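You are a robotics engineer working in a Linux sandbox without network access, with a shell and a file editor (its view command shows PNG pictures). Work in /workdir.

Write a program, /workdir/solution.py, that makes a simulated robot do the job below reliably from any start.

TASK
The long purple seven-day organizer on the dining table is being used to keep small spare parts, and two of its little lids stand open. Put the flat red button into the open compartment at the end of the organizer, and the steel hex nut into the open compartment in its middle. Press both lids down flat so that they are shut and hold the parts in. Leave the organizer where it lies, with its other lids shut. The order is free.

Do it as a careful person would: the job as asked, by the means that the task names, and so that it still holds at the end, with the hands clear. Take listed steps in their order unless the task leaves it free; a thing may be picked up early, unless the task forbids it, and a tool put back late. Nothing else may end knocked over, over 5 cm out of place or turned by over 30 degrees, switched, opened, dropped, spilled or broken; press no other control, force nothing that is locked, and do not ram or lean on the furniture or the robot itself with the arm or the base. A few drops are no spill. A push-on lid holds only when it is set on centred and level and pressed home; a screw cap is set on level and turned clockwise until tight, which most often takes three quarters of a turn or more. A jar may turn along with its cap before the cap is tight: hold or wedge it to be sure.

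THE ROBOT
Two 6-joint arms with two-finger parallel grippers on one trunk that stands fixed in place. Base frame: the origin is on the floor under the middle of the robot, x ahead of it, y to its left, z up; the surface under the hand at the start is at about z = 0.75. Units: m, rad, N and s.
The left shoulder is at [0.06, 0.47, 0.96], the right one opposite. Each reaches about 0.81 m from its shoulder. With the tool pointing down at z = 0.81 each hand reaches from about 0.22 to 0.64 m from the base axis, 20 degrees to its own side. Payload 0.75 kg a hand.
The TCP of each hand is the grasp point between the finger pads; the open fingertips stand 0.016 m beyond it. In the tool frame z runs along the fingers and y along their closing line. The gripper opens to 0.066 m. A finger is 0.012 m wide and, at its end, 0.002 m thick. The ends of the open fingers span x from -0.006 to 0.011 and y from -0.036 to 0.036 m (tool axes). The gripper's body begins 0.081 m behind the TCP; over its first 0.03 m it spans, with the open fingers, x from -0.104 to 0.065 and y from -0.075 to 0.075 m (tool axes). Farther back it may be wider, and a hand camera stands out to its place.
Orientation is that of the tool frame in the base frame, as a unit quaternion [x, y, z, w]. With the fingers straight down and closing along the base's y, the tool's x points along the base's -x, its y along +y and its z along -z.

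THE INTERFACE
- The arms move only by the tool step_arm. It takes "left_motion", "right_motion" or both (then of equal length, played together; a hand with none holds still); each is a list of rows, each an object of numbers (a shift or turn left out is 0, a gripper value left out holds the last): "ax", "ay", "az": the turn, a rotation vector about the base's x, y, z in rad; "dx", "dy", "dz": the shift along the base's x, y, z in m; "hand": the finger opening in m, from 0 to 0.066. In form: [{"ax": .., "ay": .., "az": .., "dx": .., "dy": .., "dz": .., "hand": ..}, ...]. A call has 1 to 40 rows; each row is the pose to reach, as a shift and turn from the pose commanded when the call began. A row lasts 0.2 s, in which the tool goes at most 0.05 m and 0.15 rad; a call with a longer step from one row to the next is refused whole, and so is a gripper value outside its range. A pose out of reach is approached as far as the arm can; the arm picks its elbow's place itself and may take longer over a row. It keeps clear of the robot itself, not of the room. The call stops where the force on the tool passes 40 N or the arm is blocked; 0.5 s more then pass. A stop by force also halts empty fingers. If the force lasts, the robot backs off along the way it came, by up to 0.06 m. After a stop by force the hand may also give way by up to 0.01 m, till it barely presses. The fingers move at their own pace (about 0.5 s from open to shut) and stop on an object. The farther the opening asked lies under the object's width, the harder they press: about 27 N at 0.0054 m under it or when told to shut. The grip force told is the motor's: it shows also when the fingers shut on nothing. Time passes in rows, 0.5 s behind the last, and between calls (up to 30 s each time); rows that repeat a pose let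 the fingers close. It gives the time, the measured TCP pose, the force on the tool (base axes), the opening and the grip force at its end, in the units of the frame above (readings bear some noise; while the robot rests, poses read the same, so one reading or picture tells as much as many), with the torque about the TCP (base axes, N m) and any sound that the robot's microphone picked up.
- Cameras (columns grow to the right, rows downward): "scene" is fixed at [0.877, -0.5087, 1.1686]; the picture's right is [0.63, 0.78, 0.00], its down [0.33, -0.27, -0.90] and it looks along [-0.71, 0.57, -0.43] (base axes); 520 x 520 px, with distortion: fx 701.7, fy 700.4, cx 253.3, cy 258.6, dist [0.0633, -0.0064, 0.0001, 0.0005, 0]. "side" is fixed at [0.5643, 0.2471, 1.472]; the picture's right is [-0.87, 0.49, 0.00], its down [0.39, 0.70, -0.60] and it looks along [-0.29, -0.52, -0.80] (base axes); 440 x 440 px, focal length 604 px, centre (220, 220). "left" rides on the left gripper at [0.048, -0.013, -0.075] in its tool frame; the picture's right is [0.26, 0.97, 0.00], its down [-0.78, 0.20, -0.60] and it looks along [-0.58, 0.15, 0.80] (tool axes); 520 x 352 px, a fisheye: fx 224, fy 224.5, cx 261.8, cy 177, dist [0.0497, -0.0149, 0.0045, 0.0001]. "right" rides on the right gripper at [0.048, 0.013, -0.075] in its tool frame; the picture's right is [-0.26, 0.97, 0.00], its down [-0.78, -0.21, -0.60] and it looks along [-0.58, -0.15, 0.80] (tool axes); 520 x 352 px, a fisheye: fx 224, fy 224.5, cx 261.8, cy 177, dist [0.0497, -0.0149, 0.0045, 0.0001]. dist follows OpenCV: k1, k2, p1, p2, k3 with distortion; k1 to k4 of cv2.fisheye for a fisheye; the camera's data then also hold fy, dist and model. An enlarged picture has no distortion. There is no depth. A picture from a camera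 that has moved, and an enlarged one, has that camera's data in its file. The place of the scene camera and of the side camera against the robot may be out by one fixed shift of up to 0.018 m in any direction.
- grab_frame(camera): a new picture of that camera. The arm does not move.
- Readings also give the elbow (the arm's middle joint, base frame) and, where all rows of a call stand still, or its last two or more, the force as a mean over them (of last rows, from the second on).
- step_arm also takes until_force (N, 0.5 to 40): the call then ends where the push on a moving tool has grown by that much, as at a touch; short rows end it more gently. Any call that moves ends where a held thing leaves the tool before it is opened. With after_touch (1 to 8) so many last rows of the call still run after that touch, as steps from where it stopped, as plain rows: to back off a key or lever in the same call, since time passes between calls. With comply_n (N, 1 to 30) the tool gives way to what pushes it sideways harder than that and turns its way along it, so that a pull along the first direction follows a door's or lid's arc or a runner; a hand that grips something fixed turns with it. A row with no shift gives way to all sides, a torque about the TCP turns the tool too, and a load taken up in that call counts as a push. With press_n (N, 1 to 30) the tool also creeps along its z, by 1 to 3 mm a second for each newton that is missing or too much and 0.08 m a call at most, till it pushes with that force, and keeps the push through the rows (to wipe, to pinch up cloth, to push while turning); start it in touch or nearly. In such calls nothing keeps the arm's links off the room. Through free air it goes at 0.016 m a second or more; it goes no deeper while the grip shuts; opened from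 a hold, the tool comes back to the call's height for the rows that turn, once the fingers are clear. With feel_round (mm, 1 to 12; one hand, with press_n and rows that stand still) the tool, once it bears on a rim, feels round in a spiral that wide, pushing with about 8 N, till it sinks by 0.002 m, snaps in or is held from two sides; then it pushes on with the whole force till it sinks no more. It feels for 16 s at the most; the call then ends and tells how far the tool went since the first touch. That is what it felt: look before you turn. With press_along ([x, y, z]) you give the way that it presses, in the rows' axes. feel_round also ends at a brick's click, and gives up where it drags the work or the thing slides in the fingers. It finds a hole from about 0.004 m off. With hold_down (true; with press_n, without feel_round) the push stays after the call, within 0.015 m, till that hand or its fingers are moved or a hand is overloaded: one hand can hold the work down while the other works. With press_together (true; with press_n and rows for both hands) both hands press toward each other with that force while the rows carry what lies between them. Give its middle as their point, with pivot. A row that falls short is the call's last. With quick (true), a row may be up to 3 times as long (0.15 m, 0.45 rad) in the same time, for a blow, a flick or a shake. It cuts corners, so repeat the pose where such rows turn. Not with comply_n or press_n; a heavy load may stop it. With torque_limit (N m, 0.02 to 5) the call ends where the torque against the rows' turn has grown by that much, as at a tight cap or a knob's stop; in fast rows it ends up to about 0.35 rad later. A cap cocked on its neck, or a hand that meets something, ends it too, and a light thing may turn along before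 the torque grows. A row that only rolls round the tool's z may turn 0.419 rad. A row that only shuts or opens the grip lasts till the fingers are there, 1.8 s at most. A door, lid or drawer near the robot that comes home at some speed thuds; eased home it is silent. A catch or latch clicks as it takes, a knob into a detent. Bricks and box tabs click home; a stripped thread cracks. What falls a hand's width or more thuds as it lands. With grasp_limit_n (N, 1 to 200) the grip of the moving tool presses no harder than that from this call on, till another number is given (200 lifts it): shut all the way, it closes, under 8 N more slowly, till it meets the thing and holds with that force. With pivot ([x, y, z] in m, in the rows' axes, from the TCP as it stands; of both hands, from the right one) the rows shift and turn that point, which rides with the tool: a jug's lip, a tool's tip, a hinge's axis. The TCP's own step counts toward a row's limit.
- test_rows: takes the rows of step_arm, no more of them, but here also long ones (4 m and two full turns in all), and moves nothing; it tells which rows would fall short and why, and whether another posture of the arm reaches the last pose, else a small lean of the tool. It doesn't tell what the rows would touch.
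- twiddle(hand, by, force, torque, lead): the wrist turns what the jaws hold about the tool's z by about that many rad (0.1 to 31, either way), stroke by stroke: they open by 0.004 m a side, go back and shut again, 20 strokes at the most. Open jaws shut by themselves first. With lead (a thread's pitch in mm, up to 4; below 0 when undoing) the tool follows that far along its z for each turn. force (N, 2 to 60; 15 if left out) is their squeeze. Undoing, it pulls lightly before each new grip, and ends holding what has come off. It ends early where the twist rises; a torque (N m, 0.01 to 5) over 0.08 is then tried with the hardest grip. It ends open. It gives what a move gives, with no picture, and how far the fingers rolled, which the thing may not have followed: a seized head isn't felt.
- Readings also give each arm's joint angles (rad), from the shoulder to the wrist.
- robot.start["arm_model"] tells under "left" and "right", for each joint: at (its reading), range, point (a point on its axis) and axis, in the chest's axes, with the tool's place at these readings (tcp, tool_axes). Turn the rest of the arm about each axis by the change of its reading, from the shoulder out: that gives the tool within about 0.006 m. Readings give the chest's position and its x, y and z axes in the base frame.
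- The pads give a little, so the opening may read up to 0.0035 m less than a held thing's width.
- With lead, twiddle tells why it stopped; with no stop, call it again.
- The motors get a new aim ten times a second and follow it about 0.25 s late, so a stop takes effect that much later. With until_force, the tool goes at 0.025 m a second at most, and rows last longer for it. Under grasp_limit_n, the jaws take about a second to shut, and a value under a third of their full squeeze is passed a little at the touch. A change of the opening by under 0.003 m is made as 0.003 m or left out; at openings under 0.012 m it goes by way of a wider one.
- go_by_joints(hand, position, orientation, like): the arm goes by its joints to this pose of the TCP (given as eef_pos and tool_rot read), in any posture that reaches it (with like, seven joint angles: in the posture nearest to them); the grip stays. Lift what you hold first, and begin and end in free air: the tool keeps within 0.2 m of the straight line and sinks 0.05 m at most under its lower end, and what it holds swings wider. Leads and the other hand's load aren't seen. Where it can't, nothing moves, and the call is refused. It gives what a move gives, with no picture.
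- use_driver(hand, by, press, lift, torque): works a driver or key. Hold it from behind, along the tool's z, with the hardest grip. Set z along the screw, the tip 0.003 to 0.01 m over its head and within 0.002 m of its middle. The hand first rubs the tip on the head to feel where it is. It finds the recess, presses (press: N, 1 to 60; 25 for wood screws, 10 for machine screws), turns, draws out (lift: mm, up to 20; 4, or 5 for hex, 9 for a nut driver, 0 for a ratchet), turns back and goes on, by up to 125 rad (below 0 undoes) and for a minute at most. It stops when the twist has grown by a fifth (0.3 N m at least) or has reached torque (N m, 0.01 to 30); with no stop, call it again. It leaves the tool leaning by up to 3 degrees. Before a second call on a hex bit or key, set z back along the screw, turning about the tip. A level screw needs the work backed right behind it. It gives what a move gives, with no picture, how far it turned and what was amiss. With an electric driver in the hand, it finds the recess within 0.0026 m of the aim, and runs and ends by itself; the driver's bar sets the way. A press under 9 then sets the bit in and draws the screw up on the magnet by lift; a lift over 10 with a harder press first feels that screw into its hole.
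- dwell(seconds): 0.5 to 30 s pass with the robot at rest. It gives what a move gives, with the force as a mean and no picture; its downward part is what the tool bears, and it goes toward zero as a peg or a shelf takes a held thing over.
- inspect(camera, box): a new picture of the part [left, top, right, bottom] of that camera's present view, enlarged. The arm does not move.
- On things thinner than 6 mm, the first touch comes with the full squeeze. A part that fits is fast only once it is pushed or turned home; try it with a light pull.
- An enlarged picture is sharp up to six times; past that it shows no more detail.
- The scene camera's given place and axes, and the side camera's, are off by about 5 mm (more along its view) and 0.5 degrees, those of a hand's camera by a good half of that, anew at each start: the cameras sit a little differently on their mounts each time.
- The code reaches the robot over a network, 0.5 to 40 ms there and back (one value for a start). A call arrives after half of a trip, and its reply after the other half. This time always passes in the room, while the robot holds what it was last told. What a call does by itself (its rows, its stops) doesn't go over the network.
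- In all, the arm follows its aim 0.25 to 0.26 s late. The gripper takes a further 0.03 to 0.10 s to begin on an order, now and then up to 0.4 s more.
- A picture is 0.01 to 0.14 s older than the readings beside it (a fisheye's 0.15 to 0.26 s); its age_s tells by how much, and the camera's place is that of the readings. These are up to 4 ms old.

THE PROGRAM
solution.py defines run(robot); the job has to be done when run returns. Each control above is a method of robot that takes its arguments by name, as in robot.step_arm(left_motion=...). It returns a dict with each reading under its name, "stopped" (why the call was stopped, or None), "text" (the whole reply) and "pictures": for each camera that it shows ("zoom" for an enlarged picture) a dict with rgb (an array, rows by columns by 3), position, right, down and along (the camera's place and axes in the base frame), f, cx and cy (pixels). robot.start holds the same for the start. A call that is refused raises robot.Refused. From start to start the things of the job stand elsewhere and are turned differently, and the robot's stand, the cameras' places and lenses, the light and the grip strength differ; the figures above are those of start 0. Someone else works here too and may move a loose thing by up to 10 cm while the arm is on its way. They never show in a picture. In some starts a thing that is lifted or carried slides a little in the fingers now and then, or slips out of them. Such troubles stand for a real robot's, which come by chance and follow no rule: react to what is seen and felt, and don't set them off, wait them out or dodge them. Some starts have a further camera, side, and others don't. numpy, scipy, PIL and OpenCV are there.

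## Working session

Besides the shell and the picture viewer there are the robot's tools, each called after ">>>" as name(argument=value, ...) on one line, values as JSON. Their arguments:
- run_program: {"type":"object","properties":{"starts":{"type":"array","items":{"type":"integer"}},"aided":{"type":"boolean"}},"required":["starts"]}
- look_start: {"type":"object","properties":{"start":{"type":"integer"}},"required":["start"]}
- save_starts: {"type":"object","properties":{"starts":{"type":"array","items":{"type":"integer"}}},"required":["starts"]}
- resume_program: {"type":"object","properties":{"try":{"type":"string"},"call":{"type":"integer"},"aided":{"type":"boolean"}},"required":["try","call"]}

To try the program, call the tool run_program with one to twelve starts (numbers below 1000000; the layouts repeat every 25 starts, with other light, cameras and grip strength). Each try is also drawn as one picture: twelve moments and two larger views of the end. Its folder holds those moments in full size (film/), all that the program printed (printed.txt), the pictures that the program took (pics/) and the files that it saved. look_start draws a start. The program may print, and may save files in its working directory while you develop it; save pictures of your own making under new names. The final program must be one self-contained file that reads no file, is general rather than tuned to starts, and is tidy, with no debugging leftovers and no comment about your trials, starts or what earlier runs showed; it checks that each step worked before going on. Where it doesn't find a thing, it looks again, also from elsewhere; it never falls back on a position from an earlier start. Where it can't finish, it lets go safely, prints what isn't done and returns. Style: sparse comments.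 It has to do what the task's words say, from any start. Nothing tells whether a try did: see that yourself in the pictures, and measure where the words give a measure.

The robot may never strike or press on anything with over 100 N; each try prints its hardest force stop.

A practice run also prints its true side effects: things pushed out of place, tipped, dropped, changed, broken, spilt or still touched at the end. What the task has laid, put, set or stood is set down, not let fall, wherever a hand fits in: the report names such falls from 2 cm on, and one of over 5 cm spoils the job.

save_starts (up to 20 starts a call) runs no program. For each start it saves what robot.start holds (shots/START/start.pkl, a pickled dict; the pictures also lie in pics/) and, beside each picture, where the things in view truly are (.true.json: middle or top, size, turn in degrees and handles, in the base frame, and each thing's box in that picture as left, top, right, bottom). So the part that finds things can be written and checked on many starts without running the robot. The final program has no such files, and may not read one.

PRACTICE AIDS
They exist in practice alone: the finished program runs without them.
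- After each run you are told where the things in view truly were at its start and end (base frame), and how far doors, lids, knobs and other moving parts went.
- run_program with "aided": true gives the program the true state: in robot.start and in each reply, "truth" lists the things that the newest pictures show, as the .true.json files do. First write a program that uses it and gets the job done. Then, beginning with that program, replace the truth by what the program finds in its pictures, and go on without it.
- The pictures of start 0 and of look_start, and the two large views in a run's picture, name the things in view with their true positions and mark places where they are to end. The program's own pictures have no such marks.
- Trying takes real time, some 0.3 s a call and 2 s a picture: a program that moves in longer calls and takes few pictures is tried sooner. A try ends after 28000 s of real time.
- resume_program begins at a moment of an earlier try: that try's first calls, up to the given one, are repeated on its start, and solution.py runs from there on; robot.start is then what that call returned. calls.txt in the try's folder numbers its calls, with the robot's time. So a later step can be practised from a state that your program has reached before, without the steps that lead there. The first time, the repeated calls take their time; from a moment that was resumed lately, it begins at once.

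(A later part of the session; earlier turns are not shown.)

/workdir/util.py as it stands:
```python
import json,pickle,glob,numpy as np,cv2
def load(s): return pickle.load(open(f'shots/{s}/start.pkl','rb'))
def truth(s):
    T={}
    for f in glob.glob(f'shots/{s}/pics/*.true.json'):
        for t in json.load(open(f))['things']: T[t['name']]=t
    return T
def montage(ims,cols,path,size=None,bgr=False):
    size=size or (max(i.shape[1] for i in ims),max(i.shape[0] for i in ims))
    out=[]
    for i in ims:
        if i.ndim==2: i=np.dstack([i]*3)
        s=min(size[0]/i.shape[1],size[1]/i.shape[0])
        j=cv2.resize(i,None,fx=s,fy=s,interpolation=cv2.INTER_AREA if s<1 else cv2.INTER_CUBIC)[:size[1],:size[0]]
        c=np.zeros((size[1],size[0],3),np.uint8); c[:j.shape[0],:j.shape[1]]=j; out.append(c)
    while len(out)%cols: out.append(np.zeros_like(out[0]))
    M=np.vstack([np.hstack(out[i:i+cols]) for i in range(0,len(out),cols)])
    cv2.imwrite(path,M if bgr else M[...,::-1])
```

>>> run_program(starts=[15,16,17,18,19,20,21,22,23,24])

```text
start 15: the program ran to its end; ended at 131 s after 118 calls; force stops 0; side effects: none; picture: runs/012_start15/film.png
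truly, at the start (base frame, m): lost button middle [0.426, 0.046, 0.752], turned 12.0 degrees; sunday cell of the evening pill organizer top [0.51, 0.047, 0.752], turned -90.0 degrees; hex nut middle [0.467, -0.223, 0.755], turned -81.0 degrees; wednesday cell of the evening pill organizer top [0.51, -0.061, 0.752], turned -90.0 degrees; sunday lid of the evening pill organizer middle [0.545, 0.047, 0.802], turned to 110.0 degrees (shut 0.0, open 110.0); wednesday lid of the evening pill organizer middle [0.545, -0.061, 0.802], turned to 110.0 degrees (shut 0.0, open 110.0); monday lid of the evening pill organizer middle [0.505, 0.011, 0.776], turned to -0.0 degrees (shut 0.0, open 110.0); tuesday lid of the evening pill organizer middle [0.505, -0.025, 0.776], turned to -0.0 degrees (shut 0.0, open 110.0); saturday lid of the evening pill organizer middle [0.505, -0.169, 0.776], turned to -0.0 degrees (shut 0.0, open 110.0); friday lid of the evening pill organizer middle [0.505, -0.133, 0.776], turned to -0.0 degrees (shut 0.0, open 110.0); thursday lid of the evening pill organizer middle [0.505, -0.097, 0.776], turned to -0.0 degrees (shut 0.0, open 110.0); evening pill organizer middle [0.51, -0.061, 0.762], turned -90.0 degrees; fork middle [0.5, -0.341, 0.752], turned 0.0 degrees; bunch of keys middle [0.62, 0.25, 0.753], turned -90.0 degrees
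truly, at the end (base frame, m): lost button middle [0.507, 0.042, 0.755], turned -28.0 degrees; sunday cell of the evening pill organizer top [0.506, 0.046, 0.752], turned -90.0 degrees; hex nut middle [0.508, -0.061, 0.758], turned -6.0 degrees; wednesday cell of the evening pill organizer top [0.506, -0.062, 0.752], turned -90.0 degrees; sunday lid of the evening pill organizer middle [0.501, 0.046, 0.776], turned to -0.0 degrees (shut 0.0, open 110.0); wednesday lid of the evening pill organizer middle [0.501, -0.062, 0.776], turned to -0.0 degrees (shut 0.0, open 110.0); fork middle [0.5, -0.341, 0.752], turned 0.0 degrees; saturday lid of the evening pill organizer middle [0.501, -0.17, 0.776], turned to -0.0 degrees (shut 0.0, open 110.0); friday lid of the evening pill organizer middle [0.501, -0.134, 0.776], turned to -0.0 degrees (shut 0.0, open 110.0); thursday lid of the evening pill organizer middle [0.501, -0.098, 0.776], turned to -0.0 degrees (shut 0.0, open 110.0); sausage middle [0.561, -0.539, 0.767]; bunch of keys middle [0.62, 0.25, 0.753], turned -90.0 degrees; dinner plate middle [0.56, -0.541, 0.763], turned -90.0 degrees; evening pill organizer middle [0.506, -0.062, 0.762], turned -90.0 degrees; tuesday lid of the evening pill organizer middle [0.501, -0.026, 0.776], turned to -0.0 degrees (shut 0.0, open 110.0); monday lid of the evening pill organizer middle [0.501, 0.01, 0.776], turned to -0.0 degrees (shut 0.0, open 110.0)
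truly, parts that move: sunday lid of the evening pill organizer turns from 0 (shut) to 110 (open) degrees: 110 at the start, -0 to 110 on the way, -0 at the end; wednesday lid of the evening pill organizer turns from 0 (shut) to 110 (open) degrees: 110 at the start, -0 to 110 on the way, -0 at the end; monday lid of the evening pill organizer turns from 0 (shut) to 110 (open) degrees: -0 at the start, -0 to -0 on the way, -0 at the end; tuesday lid of the evening pill organizer turns from 0 (shut) to 110 (open) degrees: -0 at the start, -0 to -0 on the way, -0 at the end; saturday lid of the evening pill organizer turns from 0 (shut) to 110 (open) degrees: -0 at the start, -0 to -0 on the way, -0 at the end; friday lid of the evening pill organizer turns from 0 (shut) to 110 (open) degrees: -0 at the start, -0 to -0 on the way, -0 at the end; thursday lid of the evening pill organizer turns from 0 (shut) to 110 (open) degrees: -0 at the start, -0 to -0 on the way, -0 at the end

start 16: the program ran to its end; ended at 131 s after 120 calls; force stops 0; side effects: none; picture: runs/012_start16/film.png
truly, at the start (base frame, m): lost button middle [0.346, 0.006, 0.752], turned -169.0 degrees; sunday cell of the evening pill organizer top [0.46, -0.013, 0.752], turned -90.0 degrees; hex nut middle [0.372, -0.252, 0.755], turned -168.0 degrees; wednesday cell of the evening pill organizer top [0.46, -0.121, 0.752], turned -90.0 degrees; sunday lid of the evening pill organizer middle [0.495, -0.013, 0.802], turned to 110.0 degrees (shut 0.0, open 110.0); wednesday lid of the evening pill organizer middle [0.495, -0.121, 0.802], turned to 110.0 degrees (shut 0.0, open 110.0); saturday lid of the evening pill organizer middle [0.455, -0.229, 0.776],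 turned to -0.0 degrees (shut 0.0, open 110.0); friday lid of the evening pill organizer middle [0.455, -0.193, 0.776], turned to -0.0 degrees (shut 0.0, open 110.0); thursday lid of the evening pill organizer middle [0.455, -0.157, 0.776], turned to -0.0 degrees (shut 0.0, open 110.0); fork middle [0.45, -0.401, 0.752], turned 0.0 degrees; evening pill organizer middle [0.46, -0.121, 0.762], turned -90.0 degrees; tuesday lid of the evening pill organizer middle [0.455, -0.085, 0.776], turned to -0.0 degrees (shut 0.0, open 110.0); monday lid of the evening pill organizer middle [0.455, -0.049, 0.776], turned to -0.0 degrees (shut 0.0, open 110.0); apple middle [0.653, -0.122, 0.788], turned -91.0 degrees; apple middle [0.71, -0.19, 0.782], turned -78.0 degrees; fruit bowl middle [0.7, -0.15, 0.788], turned -90.0 degrees
truly, at the end (base frame, m): lost button middle [0.458, -0.015, 0.755], turned -138.0 degrees; sunday cell of the evening pill organizer top [0.455, -0.015, 0.752], turned -89.0 degrees; hex nut middle [0.457, -0.123, 0.758], turned -119.0 degrees; wednesday cell of the evening pill organizer top [0.456, -0.123, 0.752], turned -89.0 degrees; sunday lid of the evening pill organizer middle [0.45, -0.015, 0.776], turned to -0.0 degrees (shut 0.0, open 110.0); wednesday lid of the evening pill organizer middle [0.451, -0.123, 0.776], turned to -0.0 degrees (shut 0.0, open 110.0); saturday lid of the evening pill organizer middle [0.452, -0.231, 0.776], turned to -0.0 degrees (shut 0.0, open 110.0); friday lid of the evening pill organizer middle [0.452, -0.195, 0.776], turned to -0.0 degrees (shut 0.0, open 110.0); fork middle [0.45, -0.401, 0.752], turned 0.0 degrees; thursday lid of the evening pill organizer middle [0.451, -0.159, 0.776], turned to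 -0.0 degrees (shut 0.0, open 110.0); evening pill organizer middle [0.456, -0.123, 0.762], turned -89.0 degrees; tuesday lid of the evening pill organizer middle [0.45, -0.087, 0.776], turned to -0.0 degrees (shut 0.0, open 110.0); bunch of keys middle [0.57, 0.25, 0.753], turned -90.0 degrees; monday lid of the evening pill organizer middle [0.45, -0.051, 0.776], turned to -0.0 degrees (shut 0.0, open 110.0); dinner plate middle [0.51, -0.601, 0.763], turned -90.0 degrees
truly, parts that move: sunday lid of the evening pill organizer turns from 0 (shut) to 110 (open) degrees: 110 at the start, -0 to 110 on the way, -0 at the end; wednesday lid of the evening pill organizer turns from 0 (shut) to 110 (open) degrees: 110 at the start, -0 to 110 on the way, -0 at the end; saturday lid of the evening pill organizer turns from 0 (shut) to 110 (open) degrees: -0 at the start, -0 to -0 on the way, -0 at the end; friday lid of the evening pill organizer turns from 0 (shut) to 110 (open) degrees: -0 at the start, -0 to -0 on the way, -0 at the end; thursday lid of the evening pill organizer turns from 0 (shut) to 110 (open) degrees: -0 at the start, -0 to -0 on the way, -0 at the end; tuesday lid of the evening pill organizer turns from 0 (shut) to 110 (open) degrees: -0 at the start, -0 to -0 on the way, -0 at the end; monday lid of the evening pill organizer turns from 0 (shut) to 110 (open) degrees: -0 at the start, -0 to -0 on the way, -0 at the end

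start 17: the program ran to its end; ended at 132 s after 117 calls; force stops 0; side effects: none; picture: runs/012_start17/film.png
truly, at the start (base frame, m): lost button middle [0.439, 0.045, 0.752], turned 40.0 degrees; sunday cell of the evening pill organizer top [0.51, -0.023, 0.752], turned -90.0 degrees; hex nut middle [0.453, -0.212, 0.755], turned 85.0 degrees; wednesday cell of the evening pill organizer top [0.51, -0.131, 0.752], turned -90.0 degrees; sunday lid of the evening pill organizer middle [0.545, -0.023, 0.802], turned to 110.0 degrees (shut 0.0, open 110.0); wednesday lid of the evening pill organizer middle [0.545, -0.131, 0.802], turned to 110.0 degrees (shut 0.0, open 110.0); friday lid of the evening pill organizer middle [0.505, -0.203, 0.776], turned to -0.0 degrees (shut 0.0, open 110.0); saturday lid of the evening pill organizer middle [0.505, -0.239, 0.776], turned to -0.0 degrees (shut 0.0, open 110.0); thursday lid of the evening pill organizer middle [0.505, -0.167, 0.776], turned to -0.0 degrees (shut 0.0, open 110.0); tuesday lid of the evening pill organizer middle [0.505, -0.095, 0.776], turned to -0.0 degrees (shut 0.0, open 110.0); evening pill organizer middle [0.51, -0.131, 0.762], turned -90.0 degrees; monday lid of the evening pill organizer middle [0.505, -0.059, 0.776], turned to -0.0 degrees (shut 0.0, open 110.0); fork middle [0.5, -0.411, 0.752], turned 0.0 degrees; apple middle [0.703, -0.122, 0.788], turned -91.0 degrees; fruit bowl middle [0.75, -0.15, 0.788], turned -90.0 degrees; apple middle [0.76, -0.19, 0.782], turned -78.0 degrees
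truly, at the end (base frame, m): lost button middle [0.51, -0.026, 0.755], turned 82.0 degrees; sunday cell of the evening pill organizer top [0.507, -0.025, 0.752], turned -90.0 degrees; hex nut middle [0.51, -0.133, 0.758], turned -179.0 degrees; wednesday cell of the evening pill organizer top [0.508, -0.133, 0.752], turned -90.0 degrees; sunday lid of the evening pill organizer middle [0.502, -0.025, 0.776], turned to -0.0 degrees (shut 0.0, open 110.0); wednesday lid of the evening pill organizer middle [0.503, -0.133, 0.776], turned to -0.0 degrees (shut 0.0, open 110.0); saturday lid of the evening pill organizer middle [0.503, -0.241, 0.776], turned to -0.0 degrees (shut 0.0, open 110.0); friday lid of the evening pill organizer middle [0.503, -0.205, 0.776], turned to -0.0 degrees (shut 0.0, open 110.0); fork middle [0.5, -0.411, 0.752], turned 0.0 degrees; thursday lid of the evening pill organizer middle [0.503, -0.169, 0.776], turned to -0.0 degrees (shut 0.0, open 110.0); evening pill organizer middle [0.508, -0.133, 0.762], turned -90.0 degrees; tuesday lid of the evening pill organizer middle [0.502, -0.097, 0.776], turned to -0.0 degrees (shut 0.0, open 110.0); monday lid of the evening pill organizer middle [0.502, -0.061, 0.776], turned to -0.0 degrees (shut 0.0, open 110.0); bunch of keys middle [0.62, 0.25, 0.753], turned -90.0 degrees; sausage middle [0.561, -0.609, 0.767]; dinner plate middle [0.56, -0.611, 0.763], turned -90.0 degrees
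truly, parts that move: sunday lid of the evening pill organizer turns from 0 (shut) to 110 (open) degrees: 110 at the start, -0 to 110 on the way, -0 at the end; wednesday lid of the evening pill organizer turns from 0 (shut) to 110 (open) degrees: 110 at the start, -0 to 110 on the way, -0 at the end; friday lid of the evening pill organizer turns from 0 (shut) to 110 (open) degrees: -0 at the start, -0 to -0 on the way, -0 at the end; saturday lid of the evening pill organizer turns from 0 (shut) to 110 (open) degrees: -0 at the start, -0 to -0 on the way, -0 at the end; thursday lid of the evening pill organizer turns from 0 (shut) to 110 (open) degrees: -0 at the start, -0 to -0 on the way, -0 at the end; tuesday lid of the evening pill organizer turns from 0 (shut) to 110 (open) degrees: -0 at the start, -0 to -0 on the way, -0 at the end; monday lid of the evening pill organizer turns from 0 (shut) to 110 (open) degrees: -0 at the start, -0 to -0 on the way, -0 at the end

start 18: the program ran to its end; ended at 128 s after 112 calls; force stops 0; side effects: none; picture: runs/012_start18/film.png
truly, at the start (base frame, m): lost button middle [0.335, -0.061, 0.752], turned 108.0 degrees; sunday cell of the evening pill organizer top [0.46, -0.068, 0.752], turned -90.0 degrees; hex nut middle [0.432, -0.335, 0.755], turned 139.0 degrees; wednesday cell of the evening pill organizer top [0.46, -0.176, 0.752], turned -90.0 degrees; sunday lid of the evening pill organizer middle [0.495, -0.068, 0.802], turned to 110.0 degrees (shut 0.0, open 110.0); wednesday lid of the evening pill organizer middle [0.495, -0.176, 0.802], turned to 110.0 degrees (shut 0.0, open 110.0); monday lid of the evening pill organizer middle [0.455, -0.104, 0.776], turned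 to -0.0 degrees (shut 0.0, open 110.0); tuesday lid of the evening pill organizer middle [0.455, -0.14, 0.776], turned to -0.0 degrees (shut 0.0, open 110.0); evening pill organizer middle [0.46, -0.176, 0.762], turned -90.0 degrees; friday lid of the evening pill organizer middle [0.455, -0.248, 0.776], turned to -0.0 degrees (shut 0.0, open 110.0); thursday lid of the evening pill organizer middle [0.455, -0.212, 0.776], turned to -0.0 degrees (shut 0.0, open 110.0); saturday lid of the evening pill organizer middle [0.455, -0.284, 0.776], turned to -0.0 degrees (shut 0.0, open 110.0); apple middle [0.653, -0.122, 0.788], turned -91.0 degrees; bunch of keys middle [0.57, 0.25, 0.753], turned -90.0 degrees; fork middle [0.45, -0.456, 0.752], turned 0.0 degrees; fruit bowl middle [0.7, -0.15, 0.788], turned -90.0 degrees
truly, at the end (base frame, m): lost button middle [0.458, -0.069, 0.755], turned 139.0 degrees; sunday cell of the evening pill organizer top [0.456, -0.07, 0.752], turned -90.0 degrees; hex nut middle [0.458, -0.177, 0.758], turned -180.0 degrees; wednesday cell of the evening pill organizer top [0.457, -0.178, 0.752], turned -90.0 degrees; sunday lid of the evening pill organizer middle [0.451, -0.07, 0.776], turned to -0.0 degrees (shut 0.0, open 110.0); wednesday lid of the evening pill organizer middle [0.452, -0.178, 0.776], turned to -0.0 degrees (shut 0.0, open 110.0); saturday lid of the evening pill organizer middle [0.452, -0.286, 0.776], turned to -0.0 degrees (shut 0.0, open 110.0); friday lid of the evening pill organizer middle [0.452, -0.25, 0.776], turned to -0.0 degrees (shut 0.0, open 110.0); thursday lid of the evening pill organizer middle [0.452, -0.214, 0.776], turned to -0.0 degrees (shut 0.0, open 110.0); fork middle [0.45,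 -0.456, 0.752], turned 0.0 degrees; evening pill organizer middle [0.457, -0.178, 0.762], turned -90.0 degrees; tuesday lid of the evening pill organizer middle [0.452, -0.142, 0.776], turned to -0.0 degrees (shut 0.0, open 110.0); monday lid of the evening pill organizer middle [0.452, -0.106, 0.776], turned to -0.0 degrees (shut 0.0, open 110.0); bunch of keys middle [0.57, 0.25, 0.753], turned -90.0 degrees; dinner plate middle [0.51, -0.656, 0.763], turned -90.0 degrees
truly, parts that move: sunday lid of the evening pill organizer turns from 0 (shut) to 110 (open) degrees: 110 at the start, -0 to 110 on the way, -0 at the end; wednesday lid of the evening pill organizer turns from 0 (shut) to 110 (open) degrees: 110 at the start, -0 to 110 on the way, -0 at the end; monday lid of the evening pill organizer turns from 0 (shut) to 110 (open) degrees: -0 at the start, -0 to -0 on the way, -0 at the end; tuesday lid of the evening pill organizer turns from 0 (shut) to 110 (open) degrees: -0 at the start, -0 to -0 on the way, -0 at the end; friday lid of the evening pill organizer turns from 0 (shut) to 110 (open) degrees: -0 at the start, -0 to -0 on the way, -0 at the end; thursday lid of the evening pill organizer turns from 0 (shut) to 110 (open) degrees: -0 at the start, -0 to -0 on the way, -0 at the end; saturday lid of the evening pill organizer turns from 0 (shut) to 110 (open) degrees: -0 at the start, -0 to -0 on the way, -0 at the end

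start 19: the program ran to its end; ended at 132 s after 123 calls; force stops 0; side effects: none; picture: runs/012_start19/film.png
truly, at the start (base frame, m): lost button middle [0.383, -0.023, 0.752], turned -75.0 degrees; sunday cell of the evening pill organizer top [0.51, -0.056, 0.752], turned -90.0 degrees; hex nut middle [0.427, -0.28, 0.755], turned 151.0 degrees; wednesday cell of the evening pill organizer top [0.51, -0.164, 0.752], turned -90.0 degrees; sunday lid of the evening pill organizer middle [0.545, -0.056, 0.802], turned to 110.0 degrees (shut 0.0, open 110.0); wednesday lid of the evening pill organizer middle [0.545, -0.164, 0.802], turned to 110.0 degrees (shut 0.0, open 110.0); monday lid of the evening pill organizer middle [0.505, -0.092, 0.776], turned to -0.0 degrees (shut 0.0, open 110.0); tuesday lid of the evening pill organizer middle [0.505, -0.128, 0.776], turned to -0.0 degrees (shut 0.0, open 110.0); friday lid of the evening pill organizer middle [0.505, -0.236, 0.776], turned to -0.0 degrees (shut 0.0, open 110.0); thursday lid of the evening pill organizer middle [0.505, -0.2, 0.776], turned to -0.0 degrees (shut 0.0, open 110.0); saturday lid of the evening pill organizer middle [0.505, -0.272, 0.776], turned to -0.0 degrees (shut 0.0, open 110.0); evening pill organizer middle [0.51, -0.164, 0.762], turned -90.0 degrees; fork middle [0.5, -0.444, 0.752], turned 0.0 degrees; bunch of keys middle [0.62, 0.25, 0.753], turned -90.0 degrees; apple middle [0.703, -0.122, 0.788], turned -91.0 degrees
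truly, at the end (base frame, m): lost button middle [0.508, -0.056, 0.755], turned -34.0 degrees; sunday cell of the evening pill organizer top [0.506, -0.058, 0.752], turned -90.0 degrees; hex nut middle [0.508, -0.165, 0.758], turned -119.0 degrees; wednesday cell of the evening pill organizer top [0.507, -0.166, 0.752], turned -90.0 degrees; sunday lid of the evening pill organizer middle [0.501, -0.058, 0.776], turned to -0.0 degrees (shut 0.0, open 110.0); wednesday lid of the evening pill organizer middle [0.502, -0.166, 0.776], turned to -0.0 degrees (shut 0.0, open 110.0); saturday lid of the evening pill organizer middle [0.502, -0.274, 0.776], turned to -0.0 degrees (shut 0.0, open 110.0); friday lid of the evening pill organizer middle [0.502, -0.238, 0.776], turned to -0.0 degrees (shut 0.0, open 110.0); thursday lid of the evening pill organizer middle [0.502, -0.202, 0.776], turned to -0.0 degrees (shut 0.0, open 110.0); fork middle [0.5, -0.444, 0.752], turned 0.0 degrees; evening pill organizer middle [0.507, -0.166, 0.762], turned -90.0 degrees; tuesday lid of the evening pill organizer middle [0.502, -0.13, 0.776], turned to -0.0 degrees (shut 0.0, open 110.0); monday lid of the evening pill organizer middle [0.501, -0.094, 0.776], turned to -0.0 degrees (shut 0.0, open 110.0); bunch of keys middle [0.62, 0.25, 0.753], turned -90.0 degrees
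truly, parts that move: sunday lid of the evening pill organizer turns from 0 (shut) to 110 (open) degrees: 110 at the start, -0 to 110 on the way, -0 at the end; wednesday lid of the evening pill organizer turns from 0 (shut) to 110 (open) degrees: 110 at the start, -0 to 110 on the way, -0 at the end; monday lid of the evening pill organizer turns from 0 (shut) to 110 (open) degrees: -0 at the start, -0 to -0 on the way, -0 at the end; tuesday lid of the evening pill organizer turns from 0 (shut) to 110 (open) degrees: -0 at the start, -0 to -0 on the way, -0 at the end; friday lid of the evening pill organizer turns from 0 (shut) to 110 (open) degrees: -0 at the start, -0 to -0 on the way, -0 at the end; thursday lid of the evening pill organizer turns from 0 (shut) to 110 (open) degrees: -0 at the start, -0 to -0 on the way, -0 at the end; saturday lid of the evening pill organizer turns from 0 (shut) to 110 (open) degrees: -0 at the start, -0 to -0 on the way, -0 at the end

start 20: the program ran to its end; ended at 184 s after 152 calls; force stops 0; side effects: none; picture: runs/012_start20/film.png
truly, at the start (base frame, m): lost button middle [0.457, 0.068, 0.752], turned 57.0 degrees; sunday cell of the evening pill organizer top [0.497, 0.018, 0.752], turned -90.0 degrees; hex nut middle [0.43, -0.208, 0.755], turned 18.0 degrees; wednesday cell of the evening pill organizer top [0.497, -0.09, 0.752], turned -90.0 degrees; sunday lid of the evening pill organizer middle [0.532, 0.018, 0.802], turned to 110.0 degrees (shut 0.0, open 110.0); wednesday lid of the evening pill organizer middle [0.532, -0.09, 0.802], turned to 110.0 degrees (shut 0.0, open 110.0); saturday lid of the evening pill organizer middle [0.492, -0.198, 0.776], turned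 to -0.0 degrees (shut 0.0, open 110.0); friday lid of the evening pill organizer middle [0.492, -0.162, 0.776], turned to -0.0 degrees (shut 0.0, open 110.0); monday lid of the evening pill organizer middle [0.492, -0.018, 0.776], turned to -0.0 degrees (shut 0.0, open 110.0); thursday lid of the evening pill organizer middle [0.492, -0.126, 0.776], turned to -0.0 degrees (shut 0.0, open 110.0); tuesday lid of the evening pill organizer middle [0.492, -0.054, 0.776], turned to -0.0 degrees (shut 0.0, open 110.0); evening pill organizer middle [0.497, -0.09, 0.762], turned -90.0 degrees; fork middle [0.487, -0.37, 0.752], turned 0.0 degrees; bunch of keys middle [0.67, 0.25, 0.753], turned -90.0 degrees
truly, at the end (base frame, m): lost button middle [0.498, 0.017, 0.755], turned 0.0 degrees; sunday cell of the evening pill organizer top [0.495, 0.021, 0.752], turned -90.0 degrees; hex nut middle [0.495, -0.086, 0.758], turned 59.0 degrees; wednesday cell of the evening pill organizer top [0.494, -0.087, 0.752], turned -90.0 degrees; sunday lid of the evening pill organizer middle [0.49, 0.021, 0.776], turned to -0.0 degrees (shut 0.0, open 110.0); wednesday lid of the evening pill organizer middle [0.489, -0.087, 0.776], turned to -0.0 degrees (shut 0.0, open 110.0); fork middle [0.487, -0.37, 0.752], turned 0.0 degrees; saturday lid of the evening pill organizer middle [0.489, -0.195, 0.776], turned to -0.0 degrees (shut 0.0, open 110.0); friday lid of the evening pill organizer middle [0.489, -0.159, 0.776], turned to -0.0 degrees (shut 0.0, open 110.0); thursday lid of the evening pill organizer middle [0.489, -0.123, 0.776], turned to -0.0 degrees (shut 0.0, open 110.0); evening pill organizer middle [0.494, -0.087, 0.762], turned -90.0 degrees; tuesday lid of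 the evening pill organizer middle [0.489, -0.051, 0.776], turned to -0.0 degrees (shut 0.0, open 110.0); dinner plate middle [0.547, -0.57, 0.763], turned -90.0 degrees; monday lid of the evening pill organizer middle [0.489, -0.015, 0.776], turned to -0.0 degrees (shut 0.0, open 110.0); bunch of keys middle [0.67, 0.25, 0.753], turned -90.0 degrees
truly, parts that move: sunday lid of the evening pill organizer turns from 0 (shut) to 110 (open) degrees: 110 at the start, -0 to 110 on the way, -0 at the end; wednesday lid of the evening pill organizer turns from 0 (shut) to 110 (open) degrees: 110 at the start, -0 to 110 on the way, -0 at the end; saturday lid of the evening pill organizer turns from 0 (shut) to 110 (open) degrees: -0 at the start, -0 to -0 on the way, -0 at the end; friday lid of the evening pill organizer turns from 0 (shut) to 110 (open) degrees: -0 at the start, -0 to -0 on the way, -0 at the end; monday lid of the evening pill organizer turns from 0 (shut) to 110 (open) degrees: -0 at the start, -0 to -0 on the way, -0 at the end; thursday lid of the evening pill organizer turns from 0 (shut) to 110 (open) degrees: -0 at the start, -0 to -0 on the way, -0 at the end; tuesday lid of the evening pill organizer turns from 0 (shut) to 110 (open) degrees: -0 at the start, -0 to -0 on the way, -0 at the end
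A step failed: the organizer was not seen where it was expected

start 21: the program ran to its end; ended at 151 s after 129 calls; force stops 0; side effects: none; picture: runs/012_start21/film.png
truly, at the start (base frame, m): lost button middle [0.457, 0.006, 0.752], turned -122.0 degrees; sunday cell of the evening pill organizer top [0.51, 0.036, 0.752], turned -90.0 degrees; hex nut middle [0.378, -0.264, 0.755], turned 173.0 degrees; wednesday cell of the evening pill organizer top [0.51, -0.072, 0.752], turned -90.0 degrees; sunday lid of the evening pill organizer middle [0.545, 0.036, 0.802], turned to 110.0 degrees (shut 0.0, open 110.0); wednesday lid of the evening pill organizer middle [0.545, -0.072, 0.802], turned to 110.0 degrees (shut 0.0, open 110.0); monday lid of the evening pill organizer middle [0.505, 0.0, 0.776], turned to -0.0 degrees (shut 0.0, open 110.0); tuesday lid of the evening pill organizer middle [0.505, -0.036, 0.776], turned to -0.0 degrees (shut 0.0, open 110.0); evening pill organizer middle [0.51, -0.072, 0.762], turned -90.0 degrees; thursday lid of the evening pill organizer middle [0.505, -0.108, 0.776], turned to -0.0 degrees (shut 0.0, open 110.0); friday lid of the evening pill organizer middle [0.505, -0.144, 0.776], turned to -0.0 degrees (shut 0.0, open 110.0); saturday lid of the evening pill organizer middle [0.505, -0.18, 0.776], turned to -0.0 degrees (shut 0.0, open 110.0); bunch of keys middle [0.62, 0.3, 0.753], turned -90.0 degrees
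truly, at the end (base frame, m): lost button middle [0.507, 0.034, 0.755], turned 169.0 degrees; sunday cell of the evening pill organizer top [0.505, 0.035, 0.752], turned -90.0 degrees; hex nut middle [0.507, -0.072, 0.758], turned -120.0 degrees; wednesday cell of the evening pill organizer top [0.505, -0.073, 0.752], turned -90.0 degrees; sunday lid of the evening pill organizer middle [0.5, 0.035, 0.776], turned to -0.0 degrees (shut 0.0, open 110.0); wednesday lid of the evening pill organizer middle [0.5, -0.073, 0.776], turned to -0.0 degrees (shut 0.0, open 110.0); fork middle [0.5, -0.352, 0.752], turned 0.0 degrees; saturday lid of the evening pill organizer middle [0.5, -0.181, 0.776], turned to -0.0 degrees (shut 0.0, open 110.0); friday lid of the evening pill organizer middle [0.5, -0.145, 0.776], turned to -0.0 degrees (shut 0.0, open 110.0); thursday lid of the evening pill organizer middle [0.5, -0.109, 0.776], turned to -0.0 degrees (shut 0.0, open 110.0); evening pill organizer middle [0.505, -0.073, 0.762], turned -90.0 degrees; bunch of keys middle [0.62, 0.3, 0.753], turned -90.0 degrees; tuesday lid of the evening pill organizer middle [0.5, -0.037, 0.776], turned to -0.0 degrees (shut 0.0, open 110.0); dinner plate middle [0.56, -0.552, 0.763], turned -90.0 degrees; monday lid of the evening pill organizer middle [0.5, -0.001, 0.776], turned to -0.0 degrees (shut 0.0, open 110.0)
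truly, parts that move: sunday lid of the evening pill organizer turns from 0 (shut) to 110 (open) degrees: 110 at the start, -0 to 110 on the way, -0 at the end; wednesday lid of the evening pill organizer turns from 0 (shut) to 110 (open) degrees: 110 at the start, -0 to 110 on the way, -0 at the end; monday lid of the evening pill organizer turns from 0 (shut) to 110 (open) degrees: -0 at the start, -0 to -0 on the way, -0 at the end; tuesday lid of the evening pill organizer turns from 0 (shut) to 110 (open) degrees: -0 at the start, -0 to -0 on the way, -0 at the end; thursday lid of the evening pill organizer turns from 0 (shut) to 110 (open) degrees: -0 at the start, -0 to -0 on the way, -0 at the end; friday lid of the evening pill organizer turns from 0 (shut) to 110 (open) degrees: -0 at the start, -0 to -0 on the way, -0 at the end; saturday lid of the evening pill organizer turns from 0 (shut) to 110 (open) degrees: -0 at the start, -0 to -0 on the way, -0 at the end

start 22: the program ran to its end; ended at 134 s after 117 calls; force stops 0; side effects: none; picture: runs/012_start22/film.png
truly, at the start (base frame, m): lost button middle [0.348, -0.05, 0.752], turned 22.0 degrees; sunday cell of the evening pill organizer top [0.46, -0.001, 0.752], turned -90.0 degrees; hex nut middle [0.438, -0.26, 0.755], turned -92.0 degrees; wednesday cell of the evening pill organizer top [0.46, -0.109, 0.752], turned -90.0 degrees; sunday lid of the evening pill organizer middle [0.495, -0.001, 0.802], turned to 110.0 degrees (shut 0.0, open 110.0); wednesday lid of the evening pill organizer middle [0.495, -0.109, 0.802], turned to 110.0 degrees (shut 0.0, open 110.0); saturday lid of the evening pill organizer middle [0.455, -0.217, 0.776], turned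 to -0.0 degrees (shut 0.0, open 110.0); friday lid of the evening pill organizer middle [0.455, -0.181, 0.776], turned to -0.0 degrees (shut 0.0, open 110.0); monday lid of the evening pill organizer middle [0.455, -0.037, 0.776], turned to -0.0 degrees (shut 0.0, open 110.0); thursday lid of the evening pill organizer middle [0.455, -0.145, 0.776], turned to -0.0 degrees (shut 0.0, open 110.0); tuesday lid of the evening pill organizer middle [0.455, -0.073, 0.776], turned to -0.0 degrees (shut 0.0, open 110.0); fork middle [0.45, -0.389, 0.752], turned 0.0 degrees; evening pill organizer middle [0.46, -0.109, 0.762], turned -90.0 degrees; bunch of keys middle [0.57, 0.3, 0.753], turned -90.0 degrees; apple middle [0.653, -0.072, 0.788], turned -91.0 degrees; sausage middle [0.511, -0.587, 0.767]
truly, at the end (base frame, m): lost button middle [0.46, 0.0, 0.755], turned 62.0 degrees; sunday cell of the evening pill organizer top [0.457, -0.002, 0.752], turned -90.0 degrees; hex nut middle [0.459, -0.108, 0.758], turned -59.0 degrees; wednesday cell of the evening pill organizer top [0.458, -0.11, 0.752], turned -90.0 degrees; sunday lid of the evening pill organizer middle [0.452, -0.002, 0.776], turned to -0.0 degrees (shut 0.0, open 110.0); wednesday lid of the evening pill organizer middle [0.453, -0.11, 0.776], turned to -0.0 degrees (shut 0.0, open 110.0); saturday lid of the evening pill organizer middle [0.454, -0.218, 0.776], turned to -0.0 degrees (shut 0.0, open 110.0); fork middle [0.45, -0.389, 0.752], turned 0.0 degrees; friday lid of the evening pill organizer middle [0.453, -0.182, 0.776], turned to -0.0 degrees (shut 0.0, open 110.0); thursday lid of the evening pill organizer middle [0.453, -0.146, 0.776], turned to -0.0 degrees (shut 0.0, open 110.0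); evening pill organizer middle [0.458, -0.11, 0.762], turned -90.0 degrees; bunch of keys middle [0.57, 0.3, 0.753], turned -90.0 degrees; tuesday lid of the evening pill organizer middle [0.453, -0.074, 0.776], turned to -0.0 degrees (shut 0.0, open 110.0); monday lid of the evening pill organizer middle [0.452, -0.038, 0.776], turned to -0.0 degrees (shut 0.0, open 110.0); dinner plate middle [0.51, -0.589, 0.763], turned -90.0 degrees
truly, parts that move: sunday lid of the evening pill organizer turns from 0 (shut) to 110 (open) degrees: 110 at the start, -0 to 110 on the way, -0 at the end; wednesday lid of the evening pill organizer turns from 0 (shut) to 110 (open) degrees: 110 at the start, -0 to 110 on the way, -0 at the end; saturday lid of the evening pill organizer turns from 0 (shut) to 110 (open) degrees: -0 at the start, -0 to -0 on the way, -0 at the end; friday lid of the evening pill organizer turns from 0 (shut) to 110 (open) degrees: -0 at the start, -0 to -0 on the way, -0 at the end; monday lid of the evening pill organizer turns from 0 (shut) to 110 (open) degrees: -0 at the start, -0 to -0 on the way, -0 at the end; thursday lid of the evening pill organizer turns from 0 (shut) to 110 (open) degrees: -0 at the start, -0 to -0 on the way, -0 at the end; tuesday lid of the evening pill organizer turns from 0 (shut) to 110 (open) degrees: -0 at the start, -0 to -0 on the way, -0 at the end

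start 23: the program ran to its end; ended at 139 s after 122 calls; force stops 0; side effects: none; picture: runs/012_start23/film.png
truly, at the start (base frame, m): lost button middle [0.484, 0.118, 0.752], turned 10.0 degrees; sunday cell of the evening pill organizer top [0.51, 0.038, 0.752], turned -90.0 degrees; hex nut middle [0.373, -0.16, 0.755], turned -179.0 degrees; wednesday cell of the evening pill organizer top [0.51, -0.07, 0.752], turned -90.0 degrees; sunday lid of the evening pill organizer middle [0.545, 0.038, 0.802], turned to 110.0 degrees (shut 0.0, open 110.0); wednesday lid of the evening pill organizer middle [0.545, -0.07, 0.802], turned to 110.0 degrees (shut 0.0, open 110.0); monday lid of the evening pill organizer middle [0.505, 0.002, 0.776], turned to -0.0 degrees (shut 0.0, open 110.0); tuesday lid of the evening pill organizer middle [0.505, -0.034, 0.776], turned to -0.0 degrees (shut 0.0, open 110.0); evening pill organizer middle [0.51, -0.07, 0.762], turned -90.0 degrees; thursday lid of the evening pill organizer middle [0.505, -0.106, 0.776], turned to -0.0 degrees (shut 0.0, open 110.0); friday lid of the evening pill organizer middle [0.505, -0.142, 0.776], turned to -0.0 degrees (shut 0.0, open 110.0); saturday lid of the evening pill organizer middle [0.505, -0.178, 0.776], turned to -0.0 degrees (shut 0.0, open 110.0); bunch of keys middle [0.62, 0.3, 0.753], turned -90.0 degrees
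truly, at the end (base frame, m): lost button middle [0.509, 0.033, 0.755], turned -39.0 degrees; sunday cell of the evening pill organizer top [0.506, 0.037, 0.752], turned -90.0 degrees; hex nut middle [0.509, -0.071, 0.758], turned -119.0 degrees; wednesday cell of the evening pill organizer top [0.506, -0.071, 0.752], turned -90.0 degrees; sunday lid of the evening pill organizer middle [0.501, 0.037, 0.776], turned to -0.0 degrees (shut 0.0, open 110.0); wednesday lid of the evening pill organizer middle [0.501, -0.071, 0.776], turned to -0.0 degrees (shut 0.0, open 110.0); fork middle [0.5, -0.35, 0.752], turned 0.0 degrees; saturday lid of the evening pill organizer middle [0.501, -0.179, 0.776], turned to -0.0 degrees (shut 0.0, open 110.0); friday lid of the evening pill organizer middle [0.501, -0.143, 0.776], turned to -0.0 degrees (shut 0.0, open 110.0); thursday lid of the evening pill organizer middle [0.501, -0.107, 0.776], turned to -0.0 degrees (shut 0.0, open 110.0); bunch of keys middle [0.62, 0.3, 0.753], turned -90.0 degrees; evening pill organizer middle [0.506, -0.071, 0.762], turned -90.0 degrees; sausage middle [0.561, -0.548, 0.767]; dinner plate middle [0.56, -0.55, 0.763], turned -90.0 degrees; tuesday lid of the evening pill organizer middle [0.501, -0.035, 0.776], turned to -0.0 degrees (shut 0.0, open 110.0); monday lid of the evening pill organizer middle [0.501, 0.001, 0.776], turned to -0.0 degrees (shut 0.0, open 110.0)
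truly, parts that move: sunday lid of the evening pill organizer turns from 0 (shut) to 110 (open) degrees: 110 at the start, -0 to 110 on the way, -0 at the end; wednesday lid of the evening pill organizer turns from 0 (shut) to 110 (open) degrees: 110 at the start, -0 to 110 on the way, -0 at the end; monday lid of the evening pill organizer turns from 0 (shut) to 110 (open) degrees: -0 at the start, -0 to -0 on the way, -0 at the end; tuesday lid of the evening pill organizer turns from 0 (shut) to 110 (open) degrees: -0 at the start, -0 to -0 on the way, -0 at the end; thursday lid of the evening pill organizer turns from 0 (shut) to 110 (open) degrees: -0 at the start, -0 to -0 on the way, -0 at the end; friday lid of the evening pill organizer turns from 0 (shut) to 110 (open) degrees: -0 at the start, -0 to -0 on the way, -0 at the end; saturday lid of the evening pill organizer turns from 0 (shut) to 110 (open) degrees: -0 at the start, -0 to -0 on the way, -0 at the end

start 24: the program ran to its end; ended at 138 s after 120 calls; force stops 0; side effects: none; picture: runs/012_start24/film.png
truly, at the start (base frame, m): lost button middle [0.382, -0.065, 0.752], turned 15.0 degrees; sunday cell of the evening pill organizer top [0.51, -0.021, 0.752], turned -90.0 degrees; hex nut middle [0.43, -0.255, 0.755], turned -24.0 degrees; wednesday cell of the evening pill organizer top [0.51, -0.129, 0.752], turned -90.0 degrees; sunday lid of the evening pill organizer middle [0.545, -0.021, 0.802], turned to 110.0 degrees (shut 0.0, open 110.0); wednesday lid of the evening pill organizer middle [0.545, -0.129, 0.802], turned to 110.0 degrees (shut 0.0, open 110.0); saturday lid of the evening pill organizer middle [0.505, -0.237, 0.776], turned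 to -0.0 degrees (shut 0.0, open 110.0); friday lid of the evening pill organizer middle [0.505, -0.201, 0.776], turned to -0.0 degrees (shut 0.0, open 110.0); thursday lid of the evening pill organizer middle [0.505, -0.165, 0.776], turned to -0.0 degrees (shut 0.0, open 110.0); evening pill organizer middle [0.51, -0.129, 0.762], turned -90.0 degrees; tuesday lid of the evening pill organizer middle [0.505, -0.093, 0.776], turned to -0.0 degrees (shut 0.0, open 110.0); fork middle [0.5, -0.409, 0.752], turned 0.0 degrees; monday lid of the evening pill organizer middle [0.505, -0.057, 0.776], turned to -0.0 degrees (shut 0.0, open 110.0); apple middle [0.703, -0.122, 0.788], turned -91.0 degrees; apple middle [0.76, -0.19, 0.782], turned -78.0 degrees; fruit bowl middle [0.75, -0.15, 0.788], turned -90.0 degrees
truly, at the end (base frame, m): lost button middle [0.509, -0.021, 0.755], turned 56.0 degrees; sunday cell of the evening pill organizer top [0.505, -0.022, 0.752], turned -89.0 degrees; hex nut middle [0.508, -0.129, 0.758], turned 62.0 degrees; wednesday cell of the evening pill organizer top [0.507, -0.13, 0.752], turned -89.0 degrees; sunday lid of the evening pill organizer middle [0.5, -0.022, 0.776], turned to -0.0 degrees (shut 0.0, open 110.0); wednesday lid of the evening pill organizer middle [0.502, -0.13, 0.776], turned to -0.0 degrees (shut 0.0, open 110.0); saturday lid of the evening pill organizer middle [0.503, -0.238, 0.776], turned to -0.0 degrees (shut 0.0, open 110.0); friday lid of the evening pill organizer middle [0.503, -0.202, 0.776], turned to -0.0 degrees (shut 0.0, open 110.0); fork middle [0.5, -0.409, 0.752], turned 0.0 degrees; thursday lid of the evening pill organizer middle [0.502, -0.166, 0.776], turned to -0.0 degrees (shut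 0.0, open 110.0); evening pill organizer middle [0.507, -0.13, 0.762], turned -89.0 degrees; tuesday lid of the evening pill organizer middle [0.501, -0.094, 0.776], turned to -0.0 degrees (shut 0.0, open 110.0); monday lid of the evening pill organizer middle [0.5, -0.058, 0.776], turned to -0.0 degrees (shut 0.0, open 110.0); bunch of keys middle [0.62, 0.25, 0.753], turned -90.0 degrees; dinner plate middle [0.56, -0.609, 0.763], turned -90.0 degrees
truly, parts that move: sunday lid of the evening pill organizer turns from 0 (shut) to 110 (open) degrees: 110 at the start, -0 to 110 on the way, -0 at the end; wednesday lid of the evening pill organizer turns from 0 (shut) to 110 (open) degrees: 110 at the start, -0 to 110 on the way, -0 at the end; saturday lid of the evening pill organizer turns from 0 (shut) to 110 (open) degrees: -0 at the start, -0 to -0 on the way, -0 at the end; friday lid of the evening pill organizer turns from 0 (shut) to 110 (open) degrees: -0 at the start, -0 to -0 on the way, -0 at the end; thursday lid of the evening pill organizer turns from 0 (shut) to 110 (open) degrees: -0 at the start, -0 to -0 on the way, -0 at the end; tuesday lid of the evening pill organizer turns from 0 (shut) to 110 (open) degrees: -0 at the start, -0 to -0 on the way, -0 at the end; monday lid of the evening pill organizer turns from 0 (shut) to 110 (open) degrees: -0 at the start, -0 to -0 on the way, -0 at the end
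```

View /workdir/runs/012_start20/film.png

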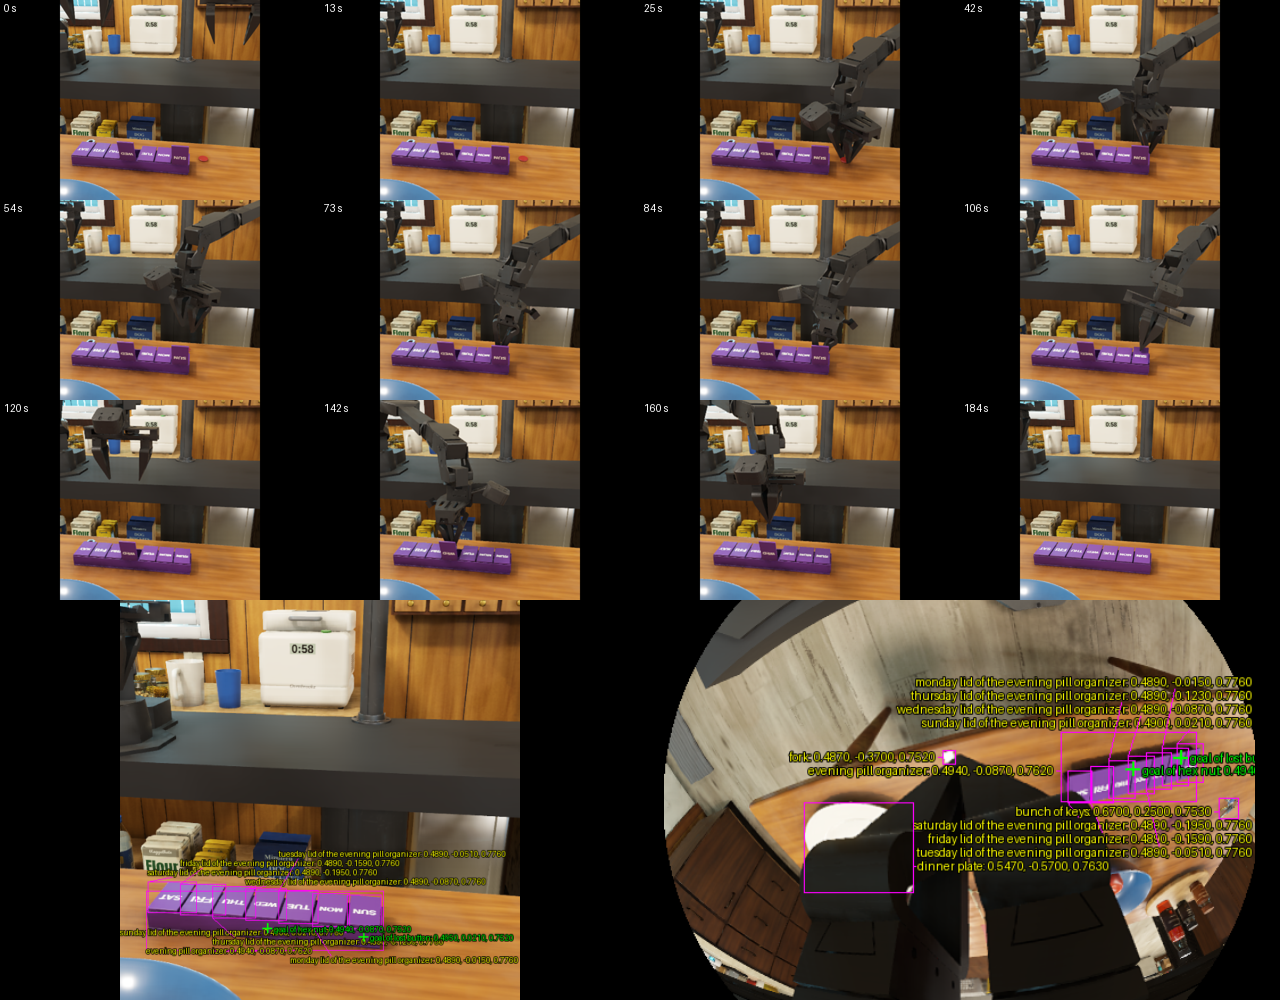

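```bash
cd /workdir && ls runs/012_start20 && cut -c1-150 runs/012_start20/calls.txt | head -70; ls runs/012_start20/pics | grep png | head -60 | tr '\n' ' '; cat mont.py
```

```text
calls.txt
film
film.png
pics
printed.txt
solution.py
1 0.1 s grab_frame
2 4.1 s step_arm
3 7.2 s step_arm
4 7.3 s inspect
5 7.4 s grab_frame
6 8.1 s inspect
7 13.3 s step_arm
8 17.3 s step_arm
9 17.3 s inspect
10 17.4 s inspect
11 17.5 s inspect
12 19.4 s step_arm
13 19.4 s inspect
14 19.5 s inspect
15 21.1 s step_arm
16 22.5 s step_arm
17 23.6 s step_arm
18 23.6 s inspect
19 25.2 s step_arm
20 27.0 s step_arm
21 27.0 s inspect
22 31.1 s step_arm
23 31.1 s grab_frame
24 33.8 s step_arm
25 36.1 s step_arm
26 36.1 s inspect
27 37.6 s step_arm
28 39.1 s step_arm
29 40.3 s step_arm
30 42.2 s step_arm
31 44.6 s step_arm
32 46.0 s step_arm
33 46.0 s grab_frame
34 50.1 s step_arm
35 50.2 s grab_frame
36 50.9 s inspect
37 54.4 s step_arm
38 54.4 s inspect
39 54.6 s inspect
40 56.5 s step_arm
41 56.5 s inspect
42 56.6 s inspect
43 58.2 s step_arm
44 59.6 s step_arm
45 60.7 s step_arm
46 60.8 s inspect
47 62.4 s step_arm
48 63.9 s step_arm
49 63.9 s inspect
50 67.0 s step_arm
51 67.0 s grab_frame
52 68.3 s inspect
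53 69.9 s step_arm
54 70.0 s inspect
55 73.3 s step_arm
56 73.3 s inspect
57 73.5 s inspect
58 74.6 s step_arm
59 75.8 s step_arm
60 76.9 s step_arm
61 77.0 s inspect
62 77.1 s inspect
63 78.5 s step_arm
64 79.6 s step_arm
65 80.8 s step_arm
66 80.8 s inspect
67 81.0 s inspect
68 82.5 s step_arm
69 82.6 s inspect
70 83.6 s inspect
000_left.png 000_right.png 000_scene.png 000_side.png 001_scene.png 005_zoom.png 006_right.png 007_zoom.png 011_zoom.png 012_zoom.png 013_zoom.png 016_zoom.png 017_zoom.png 021_zoom.png 025_zoom.png 028_left.png 031_zoom.png 040_scene.png 042_left.png 043_zoom.png 046_zoom.png 047_zoom.png 049_zoom.png 050_zoom.png 055_zoom.png 058_zoom.png 061_left.png 062_zoom.png 064_zoom.png 067_zoom.png 068_zoom.png 072_zoom.png 073_zoom.png 078_zoom.png 079_zoom.png 081_zoom.png 082_zoom.png 086_zoom.png 089_left.png 091_zoom.png 093_zoom.png 096_zoom.png 100_zoom.png 106_zoom.png 109_zoom.png 113_right.png 114_zoom.png 116_zoom.png 117_zoom.png 120_zoom.png 121_zoom.png 125_zoom.png 129_zoom.png 131_right.png 132_zoom.png 134_zoom.png 137_zoom.png 138_zoom.png 142_zoom.png 143_zoom.png import sys,pickle,cv2,numpy as np
from util import montage
# usage: mont.py run:call[,call..] ... (call = the number in square brackets in notes.txt)
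ims=[]
for a in sys.argv[1:]:
    run,cs=a.split(':'); st,C=pickle.load(open(f'runs/{run}/log.pkl','rb'))
    for c in cs.split(','):
        c=int(c)
        while not C[c-1][2]['pictures']: c+=1
        im=np.ascontiguousarray(list(C[c-1][2]['pictures'].values())[0]['rgb']); cv2.putText(im,f'{run[4:]} {c}',(5,25),0,0.8,(255,255,0),2); ims.append(im)
montage(ims,min(4,len(ims)),'m.png',(360,360) if len(ims)>2 else (600,600))
```

```bash
cd /workdir && python3 - <<'EOF'
import cv2,numpy as np
p='runs/012_start20/pics/'
ims=[cv2.imread(p+n) for n in ('006_right.png','028_left.png','042_left.png','061_left.png')]
cv2.imwrite('m.png',np.vstack([np.hstack(ims[:2]),np.hstack(ims[2:])]))
EOF
cat util.py; ls runs/012_start20/pics | head -12; cat runs/012_start20/pics/028_left.json
```

```text
import json,pickle,glob,numpy as np,cv2
def load(s): return pickle.load(open(f'shots/{s}/start.pkl','rb'))
def truth(s):
    T={}
    for f in glob.glob(f'shots/{s}/pics/*.true.json'):
        for t in json.load(open(f))['things']: T[t['name']]=t
    return T
def montage(ims,cols,path,size=None,bgr=False):
    size=size or (max(i.shape[1] for i in ims),max(i.shape[0] for i in ims))
    out=[]
    for i in ims:
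        if i.ndim==2: i=np.dstack([i]*3)
        s=min(size[0]/i.shape[1],size[1]/i.shape[0])
        j=cv2.resize(i,None,fx=s,fy=s,interpolation=cv2.INTER_AREA if s<1 else cv2.INTER_CUBIC)[:size[1],:size[0]]
        c=np.zeros((size[1],size[0],3),np.uint8); c[:j.shape[0],:j.shape[1]]=j; out.append(c)
    while len(out)%cols: out.append(np.zeros_like(out[0]))
    M=np.vstack([np.hstack(out[i:i+cols]) for i in range(0,len(out),cols)])
    cv2.imwrite(path,M if bgr else M[...,::-1])
000_left.json
000_left.png
000_right.json
000_right.png
000_scene.json
000_scene.png
000_side.json
000_side.png
001_scene.json
001_scene.png
005_zoom.json
005_zoom.png
{"position": [0.4023, 0.0782, 0.8508], "right": [0.9489, 0.2859, 0.1336], "down": [0.0605, -0.58, 0.8124], "along": [0.3097, -0.7628, -0.5676], "f": 224.0, "cx": 261.8, "cy": 177.0, "fy": 224.5, "dist": [0.0497, -0.0149, 0.0045, 0.0001], "model": "fisheye", "age_s": 0.255}
```

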